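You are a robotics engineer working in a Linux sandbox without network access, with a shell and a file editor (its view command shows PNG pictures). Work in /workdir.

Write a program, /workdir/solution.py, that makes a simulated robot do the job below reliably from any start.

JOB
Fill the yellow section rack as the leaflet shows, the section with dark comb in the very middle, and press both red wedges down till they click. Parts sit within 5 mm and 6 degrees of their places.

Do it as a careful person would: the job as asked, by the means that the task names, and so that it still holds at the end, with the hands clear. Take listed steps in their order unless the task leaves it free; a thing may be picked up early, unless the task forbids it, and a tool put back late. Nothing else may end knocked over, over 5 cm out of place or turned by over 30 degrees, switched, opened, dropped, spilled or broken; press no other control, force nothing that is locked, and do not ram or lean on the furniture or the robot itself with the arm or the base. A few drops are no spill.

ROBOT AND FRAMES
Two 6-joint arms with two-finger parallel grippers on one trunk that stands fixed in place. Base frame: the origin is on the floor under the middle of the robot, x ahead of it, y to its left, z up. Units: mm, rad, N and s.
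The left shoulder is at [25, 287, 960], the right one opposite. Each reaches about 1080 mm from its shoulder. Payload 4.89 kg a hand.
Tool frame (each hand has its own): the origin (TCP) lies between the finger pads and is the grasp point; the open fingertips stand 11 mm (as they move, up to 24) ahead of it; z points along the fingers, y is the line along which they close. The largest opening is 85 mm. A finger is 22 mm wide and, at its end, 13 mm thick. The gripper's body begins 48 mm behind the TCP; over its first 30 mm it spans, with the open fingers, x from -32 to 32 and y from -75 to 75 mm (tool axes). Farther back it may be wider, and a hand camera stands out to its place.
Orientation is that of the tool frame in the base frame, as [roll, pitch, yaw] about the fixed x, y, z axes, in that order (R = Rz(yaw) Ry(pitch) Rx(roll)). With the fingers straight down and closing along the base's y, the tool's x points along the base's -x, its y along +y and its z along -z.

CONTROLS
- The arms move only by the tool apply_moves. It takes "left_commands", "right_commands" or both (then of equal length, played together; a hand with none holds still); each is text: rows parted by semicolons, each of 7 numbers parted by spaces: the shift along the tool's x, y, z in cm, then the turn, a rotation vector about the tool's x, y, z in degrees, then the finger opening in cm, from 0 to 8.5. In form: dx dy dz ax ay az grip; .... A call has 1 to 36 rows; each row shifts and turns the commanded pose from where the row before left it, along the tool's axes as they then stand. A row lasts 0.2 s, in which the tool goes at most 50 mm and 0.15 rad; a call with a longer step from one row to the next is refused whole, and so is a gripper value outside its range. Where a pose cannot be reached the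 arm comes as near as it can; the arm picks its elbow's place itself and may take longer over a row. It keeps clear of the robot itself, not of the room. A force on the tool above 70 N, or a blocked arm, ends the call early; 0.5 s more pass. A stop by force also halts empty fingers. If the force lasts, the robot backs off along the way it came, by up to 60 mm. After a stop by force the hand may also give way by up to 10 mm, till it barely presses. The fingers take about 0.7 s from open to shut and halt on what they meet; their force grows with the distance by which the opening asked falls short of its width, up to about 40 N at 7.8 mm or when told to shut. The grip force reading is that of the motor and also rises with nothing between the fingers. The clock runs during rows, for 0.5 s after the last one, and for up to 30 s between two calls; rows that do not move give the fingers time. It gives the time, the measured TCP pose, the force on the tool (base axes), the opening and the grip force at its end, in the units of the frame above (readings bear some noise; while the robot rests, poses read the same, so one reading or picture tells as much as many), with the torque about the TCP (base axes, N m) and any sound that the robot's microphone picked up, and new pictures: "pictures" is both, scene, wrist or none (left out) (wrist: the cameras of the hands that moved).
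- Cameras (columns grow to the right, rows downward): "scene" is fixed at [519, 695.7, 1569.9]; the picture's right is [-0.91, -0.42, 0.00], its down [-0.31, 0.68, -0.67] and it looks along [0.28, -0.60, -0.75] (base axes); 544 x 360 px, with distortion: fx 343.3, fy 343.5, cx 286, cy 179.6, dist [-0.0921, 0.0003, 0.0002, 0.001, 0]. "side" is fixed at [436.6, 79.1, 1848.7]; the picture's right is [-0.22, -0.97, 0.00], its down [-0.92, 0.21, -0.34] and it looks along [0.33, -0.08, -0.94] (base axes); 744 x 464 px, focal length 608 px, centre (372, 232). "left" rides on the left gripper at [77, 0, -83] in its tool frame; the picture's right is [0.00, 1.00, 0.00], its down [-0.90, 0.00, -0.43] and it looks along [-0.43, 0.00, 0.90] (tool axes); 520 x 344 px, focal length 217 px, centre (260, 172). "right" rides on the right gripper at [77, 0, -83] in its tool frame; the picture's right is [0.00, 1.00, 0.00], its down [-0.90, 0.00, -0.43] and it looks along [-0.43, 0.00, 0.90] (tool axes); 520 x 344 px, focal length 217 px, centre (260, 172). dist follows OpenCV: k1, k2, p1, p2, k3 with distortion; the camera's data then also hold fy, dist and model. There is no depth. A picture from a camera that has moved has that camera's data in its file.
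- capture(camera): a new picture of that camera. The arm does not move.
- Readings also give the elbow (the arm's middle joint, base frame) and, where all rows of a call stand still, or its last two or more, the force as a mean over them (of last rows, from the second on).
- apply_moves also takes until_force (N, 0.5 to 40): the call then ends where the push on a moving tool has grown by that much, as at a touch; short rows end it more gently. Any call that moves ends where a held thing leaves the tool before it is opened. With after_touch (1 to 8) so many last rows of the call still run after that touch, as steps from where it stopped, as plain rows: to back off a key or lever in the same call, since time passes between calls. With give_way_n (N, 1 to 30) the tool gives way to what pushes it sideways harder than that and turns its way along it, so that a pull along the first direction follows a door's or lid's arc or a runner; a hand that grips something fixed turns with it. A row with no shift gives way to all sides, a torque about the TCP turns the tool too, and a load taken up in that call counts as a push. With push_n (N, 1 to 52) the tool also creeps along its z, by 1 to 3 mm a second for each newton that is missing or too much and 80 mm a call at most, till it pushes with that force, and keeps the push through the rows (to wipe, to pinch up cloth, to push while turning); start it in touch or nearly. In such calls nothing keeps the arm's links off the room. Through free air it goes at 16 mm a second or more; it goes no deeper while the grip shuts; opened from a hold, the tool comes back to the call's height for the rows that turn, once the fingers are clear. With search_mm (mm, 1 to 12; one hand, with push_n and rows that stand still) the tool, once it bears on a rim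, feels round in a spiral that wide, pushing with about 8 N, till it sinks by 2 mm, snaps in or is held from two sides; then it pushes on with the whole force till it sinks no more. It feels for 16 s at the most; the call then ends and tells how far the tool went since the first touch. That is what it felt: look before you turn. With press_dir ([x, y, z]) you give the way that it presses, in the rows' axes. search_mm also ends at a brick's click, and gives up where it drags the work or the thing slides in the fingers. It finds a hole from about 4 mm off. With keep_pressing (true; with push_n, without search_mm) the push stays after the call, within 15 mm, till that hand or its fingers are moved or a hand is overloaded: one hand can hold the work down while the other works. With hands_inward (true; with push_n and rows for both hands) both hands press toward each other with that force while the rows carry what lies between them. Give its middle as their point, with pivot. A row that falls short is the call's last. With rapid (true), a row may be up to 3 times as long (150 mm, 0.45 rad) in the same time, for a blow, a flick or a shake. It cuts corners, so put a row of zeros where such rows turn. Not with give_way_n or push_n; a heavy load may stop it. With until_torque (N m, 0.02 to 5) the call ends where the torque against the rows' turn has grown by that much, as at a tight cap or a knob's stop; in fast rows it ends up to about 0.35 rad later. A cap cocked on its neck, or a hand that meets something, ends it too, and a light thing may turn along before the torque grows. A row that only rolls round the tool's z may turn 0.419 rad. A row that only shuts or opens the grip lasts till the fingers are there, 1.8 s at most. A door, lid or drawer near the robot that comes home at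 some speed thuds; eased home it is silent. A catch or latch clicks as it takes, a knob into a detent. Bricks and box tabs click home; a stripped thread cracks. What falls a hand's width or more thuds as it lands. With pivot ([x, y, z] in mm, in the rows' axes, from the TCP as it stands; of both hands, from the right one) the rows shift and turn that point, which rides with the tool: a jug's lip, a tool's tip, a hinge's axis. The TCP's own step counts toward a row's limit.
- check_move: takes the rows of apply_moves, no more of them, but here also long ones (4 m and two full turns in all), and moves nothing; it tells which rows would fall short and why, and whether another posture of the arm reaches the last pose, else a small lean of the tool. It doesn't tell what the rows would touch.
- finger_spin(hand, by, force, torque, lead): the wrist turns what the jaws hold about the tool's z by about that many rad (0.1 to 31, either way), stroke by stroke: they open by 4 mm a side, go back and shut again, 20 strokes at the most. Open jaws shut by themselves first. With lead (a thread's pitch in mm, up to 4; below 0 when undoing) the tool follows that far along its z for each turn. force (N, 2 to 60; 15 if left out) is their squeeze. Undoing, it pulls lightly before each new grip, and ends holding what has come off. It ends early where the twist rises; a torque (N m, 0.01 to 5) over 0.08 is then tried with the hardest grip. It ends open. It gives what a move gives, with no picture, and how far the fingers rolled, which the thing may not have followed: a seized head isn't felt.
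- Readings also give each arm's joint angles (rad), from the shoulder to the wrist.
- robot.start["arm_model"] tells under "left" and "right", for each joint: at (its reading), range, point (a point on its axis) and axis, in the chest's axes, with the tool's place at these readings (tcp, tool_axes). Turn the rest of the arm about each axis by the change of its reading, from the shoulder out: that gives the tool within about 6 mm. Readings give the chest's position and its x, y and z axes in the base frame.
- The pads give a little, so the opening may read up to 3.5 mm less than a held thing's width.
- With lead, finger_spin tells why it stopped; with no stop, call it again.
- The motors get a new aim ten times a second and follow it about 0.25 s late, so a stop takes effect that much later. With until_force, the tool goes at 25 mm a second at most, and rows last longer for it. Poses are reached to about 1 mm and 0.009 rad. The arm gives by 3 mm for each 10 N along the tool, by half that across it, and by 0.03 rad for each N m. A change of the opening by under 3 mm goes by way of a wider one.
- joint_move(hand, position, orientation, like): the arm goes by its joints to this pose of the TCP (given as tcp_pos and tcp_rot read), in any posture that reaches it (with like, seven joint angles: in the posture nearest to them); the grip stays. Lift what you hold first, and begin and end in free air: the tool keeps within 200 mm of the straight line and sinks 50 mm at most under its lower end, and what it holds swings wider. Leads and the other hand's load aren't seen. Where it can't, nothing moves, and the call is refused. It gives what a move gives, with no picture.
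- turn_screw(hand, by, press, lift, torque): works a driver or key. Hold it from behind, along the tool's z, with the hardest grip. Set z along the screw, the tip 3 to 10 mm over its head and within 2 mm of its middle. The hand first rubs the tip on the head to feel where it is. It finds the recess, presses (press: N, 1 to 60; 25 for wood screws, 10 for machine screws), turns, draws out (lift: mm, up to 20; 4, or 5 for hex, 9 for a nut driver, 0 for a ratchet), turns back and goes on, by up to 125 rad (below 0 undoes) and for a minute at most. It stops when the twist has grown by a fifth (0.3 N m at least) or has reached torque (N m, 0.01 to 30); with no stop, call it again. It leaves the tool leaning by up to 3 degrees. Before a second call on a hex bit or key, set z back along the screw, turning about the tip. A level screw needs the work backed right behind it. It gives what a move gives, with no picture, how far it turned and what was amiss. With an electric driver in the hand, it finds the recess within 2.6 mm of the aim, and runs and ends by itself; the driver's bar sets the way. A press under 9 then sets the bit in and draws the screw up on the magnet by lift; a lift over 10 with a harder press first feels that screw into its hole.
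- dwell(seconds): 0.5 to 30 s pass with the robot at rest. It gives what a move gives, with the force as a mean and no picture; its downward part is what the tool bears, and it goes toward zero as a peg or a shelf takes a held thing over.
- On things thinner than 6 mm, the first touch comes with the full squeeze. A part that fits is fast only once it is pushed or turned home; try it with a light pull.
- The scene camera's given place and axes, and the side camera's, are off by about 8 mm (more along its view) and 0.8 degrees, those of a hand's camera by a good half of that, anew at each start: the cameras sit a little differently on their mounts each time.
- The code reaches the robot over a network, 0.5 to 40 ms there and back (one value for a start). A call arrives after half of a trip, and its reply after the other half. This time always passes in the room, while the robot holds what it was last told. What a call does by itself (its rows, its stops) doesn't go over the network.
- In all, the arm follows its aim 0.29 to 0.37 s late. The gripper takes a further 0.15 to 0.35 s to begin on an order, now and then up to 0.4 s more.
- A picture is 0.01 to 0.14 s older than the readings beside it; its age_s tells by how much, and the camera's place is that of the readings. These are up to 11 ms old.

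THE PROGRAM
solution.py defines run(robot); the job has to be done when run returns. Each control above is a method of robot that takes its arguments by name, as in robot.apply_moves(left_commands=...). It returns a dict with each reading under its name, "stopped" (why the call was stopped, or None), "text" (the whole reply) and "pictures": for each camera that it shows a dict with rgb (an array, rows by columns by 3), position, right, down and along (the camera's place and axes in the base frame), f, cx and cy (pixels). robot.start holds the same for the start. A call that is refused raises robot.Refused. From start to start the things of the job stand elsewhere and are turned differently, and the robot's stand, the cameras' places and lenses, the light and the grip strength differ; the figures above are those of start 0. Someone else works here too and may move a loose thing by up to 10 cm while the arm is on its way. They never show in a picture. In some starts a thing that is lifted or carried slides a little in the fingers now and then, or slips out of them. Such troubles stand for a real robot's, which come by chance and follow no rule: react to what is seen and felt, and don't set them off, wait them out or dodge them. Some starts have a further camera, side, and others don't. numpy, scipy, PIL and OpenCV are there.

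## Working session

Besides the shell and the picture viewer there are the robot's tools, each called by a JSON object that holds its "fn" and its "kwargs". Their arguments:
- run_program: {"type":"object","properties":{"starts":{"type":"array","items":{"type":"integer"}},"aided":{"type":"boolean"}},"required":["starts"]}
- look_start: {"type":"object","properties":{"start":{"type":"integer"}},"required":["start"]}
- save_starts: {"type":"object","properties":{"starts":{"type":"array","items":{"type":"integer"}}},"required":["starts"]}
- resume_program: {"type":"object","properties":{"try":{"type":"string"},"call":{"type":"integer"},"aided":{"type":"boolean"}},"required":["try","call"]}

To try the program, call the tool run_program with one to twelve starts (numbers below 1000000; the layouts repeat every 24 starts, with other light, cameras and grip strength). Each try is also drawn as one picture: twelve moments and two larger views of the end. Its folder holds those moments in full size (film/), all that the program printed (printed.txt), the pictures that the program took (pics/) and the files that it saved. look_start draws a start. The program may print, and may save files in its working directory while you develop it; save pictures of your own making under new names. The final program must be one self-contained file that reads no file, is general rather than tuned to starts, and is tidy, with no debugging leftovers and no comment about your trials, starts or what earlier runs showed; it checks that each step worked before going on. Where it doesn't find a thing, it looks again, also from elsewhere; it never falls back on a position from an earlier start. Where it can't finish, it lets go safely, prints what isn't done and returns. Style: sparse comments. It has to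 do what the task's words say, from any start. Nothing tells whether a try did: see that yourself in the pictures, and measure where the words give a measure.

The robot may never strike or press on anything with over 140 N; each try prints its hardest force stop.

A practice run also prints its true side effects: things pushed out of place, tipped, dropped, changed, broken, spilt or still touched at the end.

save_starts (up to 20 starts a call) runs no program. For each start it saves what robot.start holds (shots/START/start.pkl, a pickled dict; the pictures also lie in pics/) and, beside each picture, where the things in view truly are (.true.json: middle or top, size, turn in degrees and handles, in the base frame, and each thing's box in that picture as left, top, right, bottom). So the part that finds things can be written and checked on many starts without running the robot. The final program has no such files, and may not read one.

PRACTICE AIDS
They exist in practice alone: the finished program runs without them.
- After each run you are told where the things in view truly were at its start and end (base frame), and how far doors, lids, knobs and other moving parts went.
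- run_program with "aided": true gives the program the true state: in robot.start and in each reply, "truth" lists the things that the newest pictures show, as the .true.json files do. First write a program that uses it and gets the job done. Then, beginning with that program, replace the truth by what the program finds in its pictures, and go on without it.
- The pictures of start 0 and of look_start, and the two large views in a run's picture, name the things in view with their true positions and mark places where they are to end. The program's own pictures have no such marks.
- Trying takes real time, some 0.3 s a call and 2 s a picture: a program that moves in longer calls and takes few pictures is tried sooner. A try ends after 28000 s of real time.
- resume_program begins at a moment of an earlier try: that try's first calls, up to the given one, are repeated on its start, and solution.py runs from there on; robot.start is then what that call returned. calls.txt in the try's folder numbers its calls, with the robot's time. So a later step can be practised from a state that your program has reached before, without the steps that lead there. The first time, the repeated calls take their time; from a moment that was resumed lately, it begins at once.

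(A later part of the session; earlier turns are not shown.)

```bash
cd /workdir; cat src/d_scene.py
```

```text
# ---------------------------------------------------------------- the leaflet
# Places are given in the rack's frame: x toward its far wall, z up from its rim.

SECTION_TOP = 18.0
WEDGE_TOP = 24.5


class Slot:
    """A place in the rack. A row of sections is filled from its `toward` end, and `rank` counts from there."""

    def __init__(self, name, shape, at, toward=0, rank=0, dark=False):
        self.name, self.shape, self.at, self.seat = name, shape, np.array(at, float), frame(at)
        self.toward, self.rank, self.dark = toward, rank, dark
        self.thing, self.carrier = None, None
        self.clicked = shape is not WEDGE
        self.tries = 0


def leaflet():
    slots = []
    rows = ((65.2, 1, SEPARATOR, 38.9), (13.1, -1, SEPARATOR, -13.55), (-39.4, 1, FOLLOWER, -70.3))
    for row, (x, toward, board, board_x) in enumerate(rows, 1):
        for rank, y in enumerate((109.1, 0.7, -108.6)):
            slots.append(Slot(f'section {rank + 1} of row {row}', SECTION, (x, toward * y, SECTION_TOP),
                              toward, rank, dark=(row, rank) == (2, 1)))
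        slots.append(Slot(f'{board.name} after row {row}', board, (board_x, 0, board.size[2] - 90)))
    return slots + [Slot(f'{side} wedge', WEDGE, (-83.6, y, WEDGE_TOP)) for side, y in (('left', 85), ('right', -85))]


# ---------------------------------------------------------------- what is where

STOCK = {SECTION: 9, FOLLOWER: 1, SEPARATOR: 2, WEDGE: 2}
LEAST_SCORE = {SECTION: 0.6, FOLLOWER: 0.6, SEPARATOR: 0.33, WEDGE: 0.7, RACK: 0.35}
LEAST_SUPPORT = {SECTION: 0.6, FOLLOWER: 0.5, SEPARATOR: 0.5, WEDGE: 0.45, RACK: 0.6,
                 FLAT_SECTION: 0.55, FLAT_WEDGE: 0.5}
ANGLES = {SECTION: np.arange(-90, 90, 4), WEDGE: np.arange(-90, 90, 6), RACK: np.arange(-36, 37, 1.5),
          FOLLOWER: np.arange(-36, 37, 0.8), SEPARATOR: np.arange(-36, 37, 0.6),
          FLAT_SECTION: np.arange(-45, 45, 3), FLAT_WEDGE: np.arange(-180, 180, 5)}
BOARDS = (SEPARATOR, FOLLOWER)


class Scene:
    def __init__(self, robot):
        self.robot, self.readings = robot, dict(robot.start)
        self.hands = [Hand(robot, self.readings, name) for name in ('left', 'right')]
        self.rack = None
        self.slots, self.loose = leaflet(), []
        self.stands, self.surveys, self.wary = [], 0, False

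    @property
    def placed(self):
        return [slot.thing for slot in self.slots if slot.thing]

    def other(self, hand):
        return self.hands[hand is self.hands[0]]

    def free_hands(self):
        hands = [hand for hand in self.hands if not hand.held]
        if not hands:
            raise Trouble('no hand is free')
        return hands

    def things(self):
        for thing in self.placed:
            thing.pose = self.rack.pose @ thing.seat
        held = [hand for hand in self.hands if hand.held]
        for hand in held:
            hand.held.pose = hand.pose @ hand.hold
        return [self.rack] + self.loose + self.placed + [hand.held for hand in held]

    def local(self, pose):
        return inv(self.rack.pose) @ pose

    # ------------------------------------------------------------ getting about

    def park(self, hand):
        rest = tool((560, hand.side * 380, 1050))
        if norm(hand.pose[:3, 3] - rest[:3, 3]) < 30:
            return
        if hand.held:
            rest[:3, :3] = (frame(turn=(0, 0, 180 - yaw_of(hand.pose))) @ hand.pose)[:3, :3]
            hand.move(hand.raised(hand.pose, 30), rest, step=30)
        else:
            self.travel(hand, rest)

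    def travel(self, hand, target):
        """Moves an empty hand above everything on the table, nearer to the trunk if a turn needs the reach."""
        height = max([TABLE + (275 if self.wary else 175)] + [t.at[2] + 45 for t in self.loose])
        ends = [hand.raised(pose, max(height - pose[2, 3], 0)) for pose in (hand.pose, target)]
        for pull in (0, 40, 80, 120):
            way = [ends[0], *(shifted(end, (-pull, 0, 0)) for end in ends), ends[1], target]
            if min(map(hand.spare, hand.route(way, 40)[1:])) > 2:
                break
        hand.move(*way)

    def look(self, hand, pose=None):
        if pose is not None:
            self.travel(hand, pose)
        picture = self.robot.capture(camera=hand.name)['pictures'][hand.name]
        record(self, hand, picture)
        return View(picture, hand, self.hands)

    def round_of_views(self, hand, calibrating, aside=0):
        s, (x, y) = hand.side, self.rack.at[:2]
        x, y = min(x, 780), np.clip(y, -60, 100)
        poses = [tool((790, s * 350, 990), s * 270, 10)]
        if calibrating:
            poses += [tool((x, y + s * 40, 950), s * 270, 10), tool((x + 10, y, 930), 180, 15)]
        poses += [tool((x, y + s * 20, 940), s * 90, 10), tool((860, s * 100, 950), s * 90),
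                  tool((790, s * 250, 1000), s * 90, 10)]
        return [self.look(hand, hand.raised(shifted(pose, (-abs(aside), s * aside / 2, 0)), 0)) for pose in poses]

    def side_view(self, hand, x=0.0):
        """A look at the rack's inside from the front, clear of a board that is held at x."""
        hand.grip = 85
        post = self.rack.pose @ tool((min(-120, x - 65), hand.side * 155, 160), 180 - hand.side * 20, -45)
        return self.look(hand, post if norm((hand.pose - post)[:3, 3]) > 10 else None)

    def rack_views(self):
        hand = self.free_hands()[0]
        self.park(self.other(hand))
        views = [self.side_view(hand)]
        for y in (70, -70):
            views.append(self.look(hand, hand.raised(self.rack.pose @ tool((25, hand.side * y, 105), 180, 8), 0)))
        return views

    # ------------------------------------------------------------ things on the table

    def calibrate(self, hand):
        """Finds the rack and, from several views of it, how the hand's camera really sits."""
        self.park(self.other(hand))
        for attempt in range(4):
            views = [self.look(hand, tool((700 - 30 * attempt, hand.side * (300 - 90 * attempt), 1040)))]
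            score, pose = search(RACK.outline, RACK.tint, views, frame((760, 0, RACK.top)), (180, 220),
                                 ANGLES[RACK], grain=3)[0]
            if score < LEAST_SCORE[RACK]:
                continue
            self.rack = Thing(RACK, pose)
            views += self.round_of_views(hand, True)
            hand.mount = np.eye(4)
            fit({self.rack: STANDING}, views, radii=(12, 9, 7, 5, 3), mounts=[hand])
            for view in views:
                view.mask()
            fit({self.rack: STANDING}, views, radii=(2, 1.5), mounts=[hand])
            note('calibrated', hand.name, self.rack, hand.mount)
            if self.rack.support > 0.85 - 0.04 * attempt:
                return views
        raise Trouble('the rack was not found')

    def survey(self):
        left, right = self.hands
        views = self.calibrate(right)
        by_right = self.rack.at
        self.take_stock(views, (SECTION,))
        more = self.calibrate(left)
        if norm(self.rack.at - by_right) < 4:
            right.bias = self.rack.at - by_right
        self.take_stock(views + more)
        self.find_dark_comb(views + more)
        self.stands = [t.at for t in self.loose if t.shape is SECTION]

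    def resurvey(self):
        """Looks for all the loose things anew."""
        views, aside = [], (0, 60, -60)[self.surveys % 3]
        self.surveys += 1
        for hand in self.hands:
            self.park(self.other(hand))
            hand.grip = 85
            views.append(self.look(hand, tool((690 - aside / 2, hand.side * (280 + aside), 1040))))
            views += self.round_of_views(hand, False, aside)
        known, self.loose = self.loose, []
        self.find_rack(views[-5:])
        for thing in known:
            if thing.shape in BOARDS and self.confirm(thing, views) and self.vacant(thing):
                self.loose.append(thing)
        self.take_stock(views)
        self.find_fallen(views)
        self.find_dark_comb(views)

    def vacant(self, thing):
        """Whether a thing at this place would be clear of all the others."""
        line = carry(thing.pose, [(0, k * thing.shape.size[1], 0) for k in (-0.4, -0.2, 0, 0.2, 0.4)])
        for other in self.things():
            reach = other.shape.size[:2] / 2 + (thing.shape.size[0] / 2 - 3, 0)
            if other is not thing and (abs(carry(inv(other.pose), line)[:, :2]) < np.maximum(reach, 8)).all(1).any():
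                return False
        return True

    def confirm(self, thing, views, radii=(6, 4, 2.5, 1.5)):
        before, others = thing.pose, self.things()
        freedom = LEANING if thing.shape is SEPARATOR else STANDING
        if thing.shape is WEDGE:
            others.append(Thing(BLOCK, shifted(before, (BLOCK.top - thing.at[2]) * UP)))
        fit({thing: freedom}, views, others, radii)
        if thing.shape in BOARDS and len(views) == 1:
            thing.pose = thing.pose @ frame((0, (inv(thing.pose) @ before)[1, 3], 0))
        elif thing.shape in BOARDS and thing.support > 0.35:
            best_fit(thing, along(range(10, 71, 10)), freedom, views, others, 0.8, radii, favour=0.01)
        thing.pose = frame((*thing.at[:2], before[2, 3]), (0, 0, (yaw_of(thing.pose) + 90) % 180 - 90))
        note('confirm', len(views), thing)
        return thing.support > LEAST_SUPPORT[thing.shape]

    def candidates(self, shape, views, centre, span, count):
        angles = ANGLES[shape]
        for board in self.loose:
            if shape is SEPARATOR and board.shape is FOLLOWER:
                angles = yaw_of(board.pose) + np.arange(-2, 2.1, 0.5)
        places = search(shape.outline, shape.tint, views, frame(centre), span, angles, count,
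                        grain=2 if shape in (SECTION, FOLLOWER, RACK) else 1.5)
        note('candidates', shape.name, [round(score, 2) for score, _ in places])
        return [pose for score, pose in places if score > LEAST_SCORE[shape]]

    def missing(self, kind):
        return STOCK[kind] - sum(t.shape.kind is kind for t in self.loose + self.placed)

    def take_stock(self, views, shapes=tuple(STOCK)):
        for shape in shapes:
            missing = self.missing(shape)
            span = (200, 220) if shape in BOARDS else (240, 580)
            tops = (shape.top, TABLE + shape.size[2]) if shape is WEDGE else (shape.top,)
            for pose in self.candidates(shape, views, (820, 0, shape.top), span, STOCK[shape] + 5) if missing else ():
                things = [Thing(shape, shifted(pose, (top - shape.top) * UP)) for top in tops]
                things = [t for t in things if missing and self.vacant(t) and self.confirm(t, views, (4, 2.5, 1.5))]
                if things:
                    self.loose.append(max(things, key=lambda t: t.support))
                    missing -= 1

    def confirm_fallen(self, thing, views):
        others = self.things()
        fit({thing: STANDING}, views, others, (4, 2.5))
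        tilts = [frame(turn=(x, y, 0)) for x, y in ((12, 0), (-12, 0), (0, 12), (0, -12))]
        best_fit(thing, tilts, FALLEN, views, others, 0.6, (7, 5, 4, 2.5, 1.5), favour=0)
        if thing.shape is FLAT_SECTION:
            best_fit(thing, [frame(turn=(0, 0, 90))], FALLEN, views, others, 1, (2.5, 1.5), favour=0)
        note('fallen', thing)
        return thing.support > LEAST_SUPPORT[thing.shape]

    def find_fallen(self, views):
        """Looks for missing things that lie on the table, or at some height in or on the rack."""
        levels = [((820, 0, TABLE + height), (260, 600)) for height in (0, 20)]
        levels += [(self.rack.at + (SECTION_TOP - depth) * UP, (130, 220)) for depth in range(0, 109, 18)]
        for shape in filter(lambda shape: self.missing(shape.kind), (FLAT_SECTION, FLAT_WEDGE)):
            places = [place for level, span in levels for place in
                      search(shape.outline, shape.tint, views, frame(level + shape.size[2] * UP), span, ANGLES[shape], 3)]
            for score, pose in sorted(places, key=lambda place: -place[0])[:12]:
                thing = Thing(shape, pose)
                known = any(t.shape.kind is shape.kind and norm(t.at - thing.at) < 50 for t in self.loose)
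                note('candidate', round(score, 2), pose)
                if self.missing(shape.kind) and not known and self.confirm_fallen(thing, views):
                    self.loose.append(thing)

    def find_on_top(self):
        """Looks from high up for a missing section that stands on the rack's sections."""
        self.loose = [t for t in self.loose if t.at[2] < RACK.top + 100]
        if any(hand.held for hand in self.hands) or not self.missing(SECTION):
            return False
        hand, right = self.hands
        self.park(right)
        hand.grip = 85
        views = [self.look(hand, hand.raised(self.rack.pose @ tool((0, y, 220), 180, 8), 0)) for y in (90, -90)]
        for pose in self.candidates(SECTION, views, self.rack.at + (SECTION_TOP + 108) * UP, (110, 190), 2):
            section = Thing(SECTION, pose)
            if self.confirm(section, views):
                section.dark = not any(t.dark for t in self.loose + self.placed)
                self.loose.append(section)
                return True
        return False

    def comb_shade(self, section, views):
        points = carry(section.pose, [(x, y, z) for x in (-2.5, 2.5) for y in range(-36, 37, 8)
                                      for z in range(-88, -20, 6)])
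        solids = [t.solid() for t in self.things()]
        colours = [np.zeros((0, 3))]
        for view in views:
            sight = carry(inv(section.pose), view.camera[:3, 3]) + (0, 0, 54)
            if abs(sight[0]) > 0.3 * norm(sight):
                colours.append(view.colours(points, solids))
        colours = np.vstack(colours)
        if len(colours) < 10:
            return np.nan
        red, green, _ = np.median(colours, 0)
        return green * green / max(red, 1)

    def face_view(self, section, attempt):
        hand = self.hands[bool(section.at[1] < 0)]
        self.park(self.other(hand))
        back, inward, pitch = ((50, 0, -30), (20, 70, -20), (80, -20, -40))[attempt % 3]
        spot = carry(section.pose, (-back, -hand.side * inward, 100))
        spot[1] = np.clip(spot[1], -380, 500)
        hand.grip = 85
        return self.look(hand, hand.raised(tool(spot, np.clip(yaw_of(section.pose), -40, 40) + 180, pitch), 0))

    def find_dark_comb(self, views):
        """Marks the section whose comb is clearly darker than the others'."""
        sections = [t for t in self.loose if t.shape is SECTION]
        if any(t.dark or t.shape is FLAT_SECTION for t in self.placed + self.loose) or len(sections) < 2:
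            return
        looks = np.zeros(len(sections), int)
        for _ in range(7):
            shades = np.array([self.comb_shade(t, views) for t in sections])
            note('shades', np.round(shades, 1))
            order = np.argsort(shades)
            hidden = np.flatnonzero(np.isnan(shades) & (looks < 2))
            if not len(hidden) and shades[order[0]] < min(0.75 * shades[order[1]], 0.6 * np.nanmedian(shades)):
                sections[order[0]].dark = True
                return
            doubtful = hidden[0] if len(hidden) else min(order[:2], key=lambda i: looks[i])
            views = views + [self.face_view(sections[doubtful], looks[doubtful])]
            looks[doubtful] += 1

    def relocate(self, thing, views):
        """Confirms a thing where it was, or else searches around there."""
        before = thing.pose
        if self.confirm(thing, views) and norm(thing.at - before[:3, 3]) < 12:
            return True
        for thing.pose in self.candidates(thing.shape, views, before[:3, 3], (130, 130), 5):
            if (thing is self.rack or self.vacant(thing)) and self.confirm(thing, views):
                return True
        thing.pose = before
        return False

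    def find_rack(self, views):
        """Measures the rack; returns False if a hand had to go and look for it from elsewhere."""
        if self.relocate(self.rack, views):
            return True
        for looker in self.free_hands():
            self.park(self.other(looker))
            looker.grip = 85
            for back, aside, height in ((40, 110, 1030), (90, 190, 1060)):
                spot = (self.rack.at[0] - back, self.rack.at[1] + looker.side * aside, height)
                if self.relocate(self.rack, [self.look(looker, looker.raised(tool(spot), 0))]):
                    return False
        raise Trouble('the rack was not found')

    # ------------------------------------------------------------ things in the rack

    def measure(self, slot, views):
        """Finds how a part stands in the rack; returns whether it was made out."""
        others, thing, shape = self.things(), slot.thing, slot.shape
        if shape is SECTION:
            freedom = (3, 3, 3, 2, 2, 3)
            guesses = [frame((x, y, 0)) for x in (0, -9) for y in (6, -6, 14, -14)]
            guesses += [frame((0, -2 * turn, abs(turn)), (turn, 0, 0)) for turn in (5, -5)]
        elif shape is WEDGE:
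            freedom = (3, 3, 6, 2, 2, 3)
            guesses = [frame((0, 0, z)) for z in (10, 25, 45)]
        else:
            freedom = (1, 2, 10, 3, 0.3, 0.3)
            guesses = [frame((0, 0, 3 * abs(turn)), (turn, 0, 0)) for turn in (3, -3, 8, -8, 15, -15)]
            guesses += [frame((0, 0, z)) for z in (20, 40)]
        last = inv(slot.seat) @ thing.seat
        best_fit(thing, [], freedom, views, others, 0)
        if thing.seen > 50 and (thing.support < 0.8 or last[2, 3] > 3):
            thing.pose = self.rack.pose @ slot.seat
            best_fit(thing, [last] + guesses + self.strays(slot, views), freedom, views, others, 0.9)
        found = thing.seen > 50 and thing.support > 0.65
        if found:
            thing.seat = self.local(thing.pose)
        note('seated' if found else 'UNSEEN', shape.name, round(thing.support, 2), thing.seen, thing.seat)
        return found

    def strays(self, slot, views):
        """Unexplained outlines of sections near a section's place, in its frame."""
        if slot.shape is not SECTION:
            return []
        plane = self.rack.pose @ slot.seat
        places = search(SECTION.outline, SECTION.tint, views, plane, (70, 70), np.arange(-40, 41, 4), 4)
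        return [inv(plane) @ pose for score, pose in places if score > 0.4 and
                not any((abs(carry(inv(t.pose), pose[:3, 3])[:2]) < (40, 95)).all()
                        for t in self.placed if t is not slot.thing and t.shape is SECTION)]

    def shut_in(self, slot):
        """Whether a later part stands in front of this place."""
        return any(other.thing and other.at[0] < slot.at[0] - 5 for other in self.slots)

    def check_rack(self):
        views = self.rack_views()
        if not self.find_rack(views):
            views = self.rack_views()
            self.find_rack(views)
        for slot in self.slots:
            if slot.thing and not (slot.shape is SEPARATOR and self.shut_in(slot)):
                self.measure(slot, views)
        return views

    def offsets(self, slot):
        """How far the two ends of a part's top are from where they belong."""
        ends = np.outer((-0.5, 0.5), (0, slot.shape.size[1], 0))
        return carry(slot.thing.seat, ends) - carry(slot.seat, ends)

    def fault(self, slot):
        if not slot.thing:
            return 'missing'
        across, along, up = self.offsets(slot).T
        if abs(across).max() > 8 or up.max() > (50 if slot.shape is SECTION else 85):
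            return 'out of place'
        if up.max() > (10 if slot.shape is WEDGE else 4) or not slot.clicked:
            return 'not down'
        if slot.shape is SECTION and slot.rank < 2 and -slot.toward * along.mean() > 3.5:
            return 'off to the side'
        return None
```

```bash
cd /workdir; cat src/a_core.py src/c_hand.py
```

```text
"""Fill the section rack: three rows of sections, two separators, the follower board, two wedges."""
import itertools

import cv2
import numpy as np
from scipy.spatial.transform import Rotation

TABLE = 740.0
UP = np.array([0.0, 0.0, 1.0])


class Trouble(Exception):
    """A step did not go as planned."""


class Slipped(Trouble):
    """The thing has left the fingers."""


class GivenUp(Exception):
    """The job cannot be finished."""


# ---------------------------------------------------------------- geometry

def frame(at=(0, 0, 0), turn=(0, 0, 0)):
    """A 4x4 pose from a position and a rotation vector in degrees."""
    pose = np.eye(4)
    pose[:3, :3] = Rotation.from_rotvec(np.radians(turn)).as_matrix()
    pose[:3, 3] = at
    return pose


def tool(at, heading=180.0, pitch=0.0):
    """Fingers down, the camera toward `heading`; a positive pitch raises the camera."""
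    return frame(at, (0, 0, heading)) @ frame(turn=(180, 0, 0)) @ frame(turn=(0, pitch, 0))


def inv(pose):
    return np.linalg.inv(pose)


def carry(pose, points):
    return np.asarray(points, float) @ pose[:3, :3].T + pose[:3, 3]


def turn_of(pose):
    return np.degrees(Rotation.from_matrix(pose[:3, :3]).as_rotvec())


def yaw_of(pose):
    return np.degrees(np.arctan2(pose[1, 0], pose[0, 0]))


def tilt_of(pose):
    return np.degrees(np.arccos(np.clip(pose[2, 2], -1, 1)))


def shifted(pose, by):
    return frame(by) @ pose


def norm(vector):
    return float(np.linalg.norm(vector))


def box(xs, ys, zs):
    return np.sort(np.array([xs, ys, zs], float), axis=1).T


def ring(points):
    return list(zip(points, points[1:] + points[:1]))


def rectangle(xs, ys, z=0):
    return ring([(xs[0], ys[0], z), (xs[1], ys[0], z), (xs[1], ys[1], z), (xs[0], ys[1], z)])


def blocked(origin, points, solids):
    """Which lines of sight pass through one of the (pose, boxes) solids."""
    hit = np.zeros(len(points), bool)
    for pose, boxes in solids:
        eye = carry(inv(pose), origin)
        rays = carry(inv(pose), points) - eye
        scale = 1 / np.where(abs(rays) < 1e-9, 1e-9, rays)
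        for low, high in boxes:
            a, b = (low + 0.3 - eye) * scale, (high - 0.3 - eye) * scale
            enter, leave = np.minimum(a, b).max(1), np.maximum(a, b).min(1)
            hit |= (enter < leave) & (enter < 1) & (leave > 0)
    return hit
# ---------------------------------------------------------------- hands

HOME = tool((0, 0, 0))


def fingertip(opening):
    """How far the fingertips stand ahead of the TCP."""
    return float(np.interp(opening, [0, 12, 41, 60, 85], [24.2, 24.2, 22.3, 19, 11]))


def gripper_boxes(opening, camera=True):
    half, tip = opening / 2, fingertip(opening)
    boxes = [box((-32, 32), (-42, 42), (-250, -57))] + [box((32, 92), (-48, 48), (-125, -80))] * camera
    for s in (-1, 1):
        boxes += [box((-11.5, 11.5), (s * (half - 1), s * (half + 13)), (tip - 40, tip)),
                  box((-18, 18), (s * max(half - 6, 0), s * (half + 22)), (-70, tip - 40)),
                  box((-18, 18), (0, s * max(half + 30, 62)), (-90, tip - 64))]
    return boxes


class Hand:
    def __init__(self, robot, readings, name):
        self.robot, self.readings, self.name = robot, readings, name
        self.side = 1 if name == 'left' else -1
        self.grip = min(self.opening, 85.0)
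        self.mount = np.eye(4)
        self.bias = np.zeros(3)
        self.held, self.hold, self.gripped = None, None, 0.0
        self.heard = ''
        self.base = np.array(readings['arm_model'][name]['point'][0]) + readings['chest position']

    def read(self, key):
        return np.array(self.readings[f'{self.name}_{key}'], float)

    @property
    def pose(self):
        pose = frame(self.read('tcp_pos') + self.bias)
        pose[:3, :3] = Rotation.from_euler('xyz', self.read('tcp_rot')).as_matrix()
        return pose

    @property
    def opening(self):
        return float(self.read('grip_width'))

    def wrist(self, pose):
        """Spare reach at a pose, and where the outermost wrist joint lies."""
        centre = pose[:3, 3] - 242 * pose[:3, 2] - self.base
        angle = np.arctan2(centre[1], centre[0]) + self.side * np.arcsin(134 / max(norm(centre[:2]), 135))
        across = np.array([-np.sin(angle), np.cos(angle), 0])
        link = np.cross(pose[:3, 2], across)
        joint = centre - 100 * link / norm(link) + self.side * 134 * across
        return 817 - norm(joint), joint + self.base

    def spare(self, pose):
        return self.wrist(pose)[0]

    def raised(self, pose, height, pivot=None):
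        """The pose lifted, and leant back about the pivot's long axis as far as the reach demands."""
        pivot = frame(pose[:3, 3]) if pivot is None else pivot
        for lean in np.arange(0, 25, 0.5):
            lifted = shifted(pivot @ frame(turn=(0, -lean, 0)) @ inv(pivot) @ pose, height * UP)
            if self.spare(lifted) > 9:
                break
        return lifted

    def play(self, rows, **options):
        """Runs rows of (shift, turn) in tool axes; returns why they were stopped, if so."""
        for first in range(0, len(rows), 36):
            text = '; '.join(' '.join(f'{v:.4f}' for v in (*np.divide(shift, 10), *turn, self.grip / 10))
                             for shift, turn in rows[first:first + 36])
            reply = self.robot.apply_moves(**{self.name + '_commands': text}, **options)
            self.readings.update(reply)
            self.heard += str(reply.get('heard') or '')
            trace(self, rows, options, reply)
            if self.held and self.opening < (self.grip + self.gripped) / 2:
                raise Slipped(f'the {self.held.shape.name} left the fingers')
            if reply['stopped']:
                return reply['stopped']
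        return None

    def still(self, rows=1):
        return self.play([(np.zeros(3), np.zeros(3))] * rows)

    def fingers(self, opening):
        self.grip = opening
        self.still(2)

    def route(self, targets, step, turn_step=7.0):
        """Poses along straight lines; the turn never passes the wrist's far stop."""
        poses = [self.pose]
        for target in targets:
            start = poses[-1]
            a, b = turn_of(start @ inv(HOME)), turn_of(target @ inv(HOME))
            line = target[:3, 3] - start[:3, 3]
            if norm(line) < 2 and norm(b - a) < 1 and target is not targets[-1]:
                continue
            count = int(max(1, np.ceil(norm(line) / step), np.ceil(norm(b - a) / turn_step)))
            poses += [frame(start[:3, 3] + line * k, a + (b - a) * k) @ HOME
                      for k in np.arange(1, count + 1) / count]
        return poses

    def move(self, *targets, step=40.0, **options):
        for goals in (targets, targets[-1:]):
            poses = self.route(goals, step)
            steps = [inv(a) @ b for a, b in zip(poses, poses[1:])]
            rows = [(s[:3, 3], turn_of(s)) for s in steps]
            if options:
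                return self.play(rows, **options)
            stopped = self.play(rows + [(np.zeros(3), np.zeros(3))])
            miss = norm((self.pose - targets[-1])[:3, 3])
            if stopped or not 6 < miss < 30:
                break
        if stopped or miss > 15:
            raise Trouble(f'the {self.name} hand did not get to its place ({stopped or "fell short"})')
        return None

    def shift(self, by, step=2.0, **options):
        """A shift in base axes that leaves the commanded orientation alone."""
        count = int(max(1, np.ceil(norm(by) / step)))
        return self.play([(self.pose[:3, :3].T @ by / count, np.zeros(3))] * count, **options)

    def aim(self, point, target, axes=np.eye(3), within=(0.6, 0.6, 0.8), tries=5):
        """Brings a point given in tool axes onto a target, by shifts alone."""
        for _ in range(tries):
            miss = axes.T @ (target - carry(self.pose, point))
            if (abs(miss) <= within).all():
                return
            self.shift(axes @ np.where(abs(miss) > np.divide(within, 2), miss, 0), step=2.0)

    def align(self, target, within=0.4):
        for _ in range(3):
            miss = turn_of(inv(self.pose) @ target)
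            if abs(miss).max() <= within:
                return
            count = int(np.ceil(norm(miss)))
            self.play([(np.zeros(3), miss / count)] * count)

    def clicked(self):
        return 'snap' in self.heard or 'click' in self.heard

    def load(self):
        """Force and torque on the resting tool."""
        self.still(4)
        return self.read('mean force'), self.read('moment')
```

```bash
cd /workdir; for s in 6 10; do echo "== $s"; grep -n -A22 "UP forced drop" runs/025_start$s/printed.txt | cut -c1-230; done
```

```text
== 6
273:UP forced drop section 10 14
274-   [178 r t=297.1 n=16  p=[734.7, -82.7, 975.4] r=[0.39, 0.1, 85.52] F=[0.0, -0.5, -1.0] M=[0.01, -0.01, 0.01] w=50.7 g=0.0  ]
275-   [179 r t=299.1 n=5  p=[734.7, -82.7, 975.4] r=[0.43, 0.06, 85.98] F=[-0.1, -0.2, 0.1] M=[0.0, -0.01, 0.01] w=47.0 g=19.9  ]
276-   [180 r t=302.1 n=14  p=[693.1, 196.2, 983.3] r=[0.03, -0.16, 95.32] F=[0.5, -0.2, -0.7] M=[0.07, -0.03, -0.01] w=47.0 g=19.8  ]
277-TROUBLE the right hand did not get to its place (fell short)
278-   [181 r t=303.4 n=3  p=[693.1, 196.1, 983.5] r=[0.03, -0.16, 95.32] F=[-0.1, -0.3, -0.1] M=[0.06, 0.01, -0.02] w=47.0 g=20.2  ]
279-   [182 r t=304.6 n=3  p=[690.0, 195.6, 983.5] r=[-1.34, -2.14, 95.3] F=[0.2, -0.2, 0.1] M=[0.03, -0.02, -0.02] w=47.0 g=20.4  ]
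280-   [183 l t=305.6 n=2  p=[558.9, 378.1, 1049.3] r=[-0.03, -0.23, 0.09] F=[-0.6, 0.4, 0.1] M=[0.03, -0.03, 0.05] w=12.0 g=0.2  ]
281-   [184 r t=310.7 n=22  p=[562.5, -381.1, 1050.9] r=[-2.5, -0.4, -0.03] F=[-0.5, 0.2, -0.6] M=[-0.02, -0.02, 0.0] w=47.0 g=19.7  ]
282-   [185 l t=313.3 n=10  p=[622.3, 170.6, 997.0] r=[-9.42, -44.12, -22.67] F=[0.1, -0.2, 0.3] M=[0.0, 0.0, 0.0] w=84.7 g=0.1  ]
283-   [186 picture 36 left]
284-   [187 l t=316.3 n=11  p=[762.6, 75.8, 944.5] r=[0.27, 7.79, -4.32] F=[-0.6, -0.3, -0.3] M=[0.0, 0.04, -0.06] w=84.7 g=0.1  ]
285-   [188 picture 37 left]
286-   [189 l t=318.2 n=6  p=[750.1, -63.9, 943.9] r=[0.27, 7.79, -4.32] F=[0.1, 0.6, -0.8] M=[0.0, 0.0, 0.01] w=84.7 g=0.0  ]
287-   [190 picture 38 left]
288-confirm 3 <rack [731.7, 7.8, 838.0][0.0, 0.0, -4.14] sup=0.98/983>
289-  fits [(0.94)] 333 [0.2, -0.4, 0.8][0.56, -0.78, 0.3]
290-seated section 0.94 333 [64.5, 108.6, 17.8][-0.17, -0.48, -0.26]
291-  fits [(0.86)] 310 [0.2, 0.0, 0.5][1.24, -1.45, 0.21]
292-seated section 0.86 310 [64.3, -1.2, 17.7][0.68, -1.22, 0.4]
293-  fits [(0.9)] 315 [0.0, -0.9, 0.9][0.23, 0.27, 0.49]
294-seated section 0.9 315 [64.7, -110.0, 18.1][0.36, 0.27, 0.16]
295-  fits [(0.92)] 566 [0.0, -0.1, 1.1][-0.84, 0.29, 0.35]
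== 10
99:UP forced drop section 7 11
100-   [59 l t=119.4 n=13  p=[788.8, 121.9, 975.9] r=[-0.02, 0.39, -91.31] F=[0.2, 0.7, 0.1] M=[0.01, 0.0, -0.04] w=50.8 g=0.0  ]
101-   [60 l t=121.5 n=5  p=[788.8, 122.0, 976.0] r=[-0.02, 0.39, -91.31] F=[0.1, -0.8, 0.0] M=[0.0, 0.01, -0.03] w=46.9 g=27.7  ]
102-   [61 l t=123.5 n=11  p=[859.4, 47.0, 983.3] r=[0.0, 0.16, -78.87] F=[-0.4, 0.1, -0.4] M=[-0.02, -0.03, -0.02] w=46.9 g=28.6  ]
103-TROUBLE the left hand did not get to its place (fell short)
104-   [62 l t=124.8 n=3  p=[859.7, 47.1, 983.4] r=[0.0, 0.16, -78.87] F=[-0.3, 0.4, -0.2] M=[-0.02, -0.05, -0.04] w=46.9 g=27.7  ]
105-   [63 l t=126.1 n=3  p=[856.0, 46.4, 984.5] r=[1.61, -1.32, -78.87] F=[0.0, -0.2, -0.4] M=[-0.02, -0.01, 0.05] w=46.9 g=27.2  ]
106-   [64 r t=127.2 n=2  p=[561.3, -379.3, 1049.9] r=[-0.21, -0.0, 0.21] F=[0.1, -0.1, -0.3] M=[-0.02, 0.02, -0.01] w=85.3 g=0.1  ]
107-   [65 l t=131.3 n=17  p=[558.8, 379.4, 1049.5] r=[2.1, -0.0, -0.21] F=[-0.4, 0.0, -0.9] M=[0.03, -0.01, 0.01] w=46.9 g=27.5  ]
108-   [66 r t=133.8 n=9  p=[604.6, -118.5, 1000.6] r=[7.45, -44.26, 17.72] F=[0.1, -0.3, -0.2] M=[-0.02, 0.02, 0.01] w=85.3 g=0.1  ]
109-   [67 picture 19 right]
110-   [68 r t=136.6 n=10  p=[751.9, -37.1, 942.0] r=[0.3, 7.79, -0.62] F=[0.4, -0.5, -0.1] M=[0.01, 0.0, -0.01] w=85.3 g=0.0  ]
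111-   [69 picture 20 right]
112-   [70 r t=138.5 n=6  p=[754.3, 102.6, 942.9] r=[-0.15, 4.81, -1.29] F=[0.0, 0.1, -0.2] M=[0.02, -0.01, 0.01] w=85.3 g=0.0  ]
113-   [71 picture 21 right]
114-confirm 3 <rack [725.9, 33.7, 838.0][0.0, 0.0, -0.9] sup=0.96/1248>
115-  fits [(0.84)] 520 [0.0, -0.1, 1.4][1.06, -0.01, 0.2]
116-seated section 0.84 520 [65.6, 108.2, 18.4][0.44, -0.74, 0.32]
117-STEP section 2 of row 1 missing insert 2
118-   [72 r t=142.9 n=16  p=[557.2, -380.8, 1049.9] r=[0.21, 0.0, 0.32] F=[0.1, -0.5, 0.3] M=[0.02, -0.02, 0.0] w=85.3 g=0.1  ]
119-   [73 l t=149.0 n=27  p=[792.3, 123.6, 976.5] r=[0.02, 0.34, -90.9] F=[0.5, 0.2, -0.2] M=[-0.01, 0.04, 0.0] w=46.9 g=28.0  ]
120-   [74 picture 22 left]
121-confirm 1 <rack [725.8, 33.9, 838.0][0.0, 0.0, -0.92] sup=0.76/235>
```

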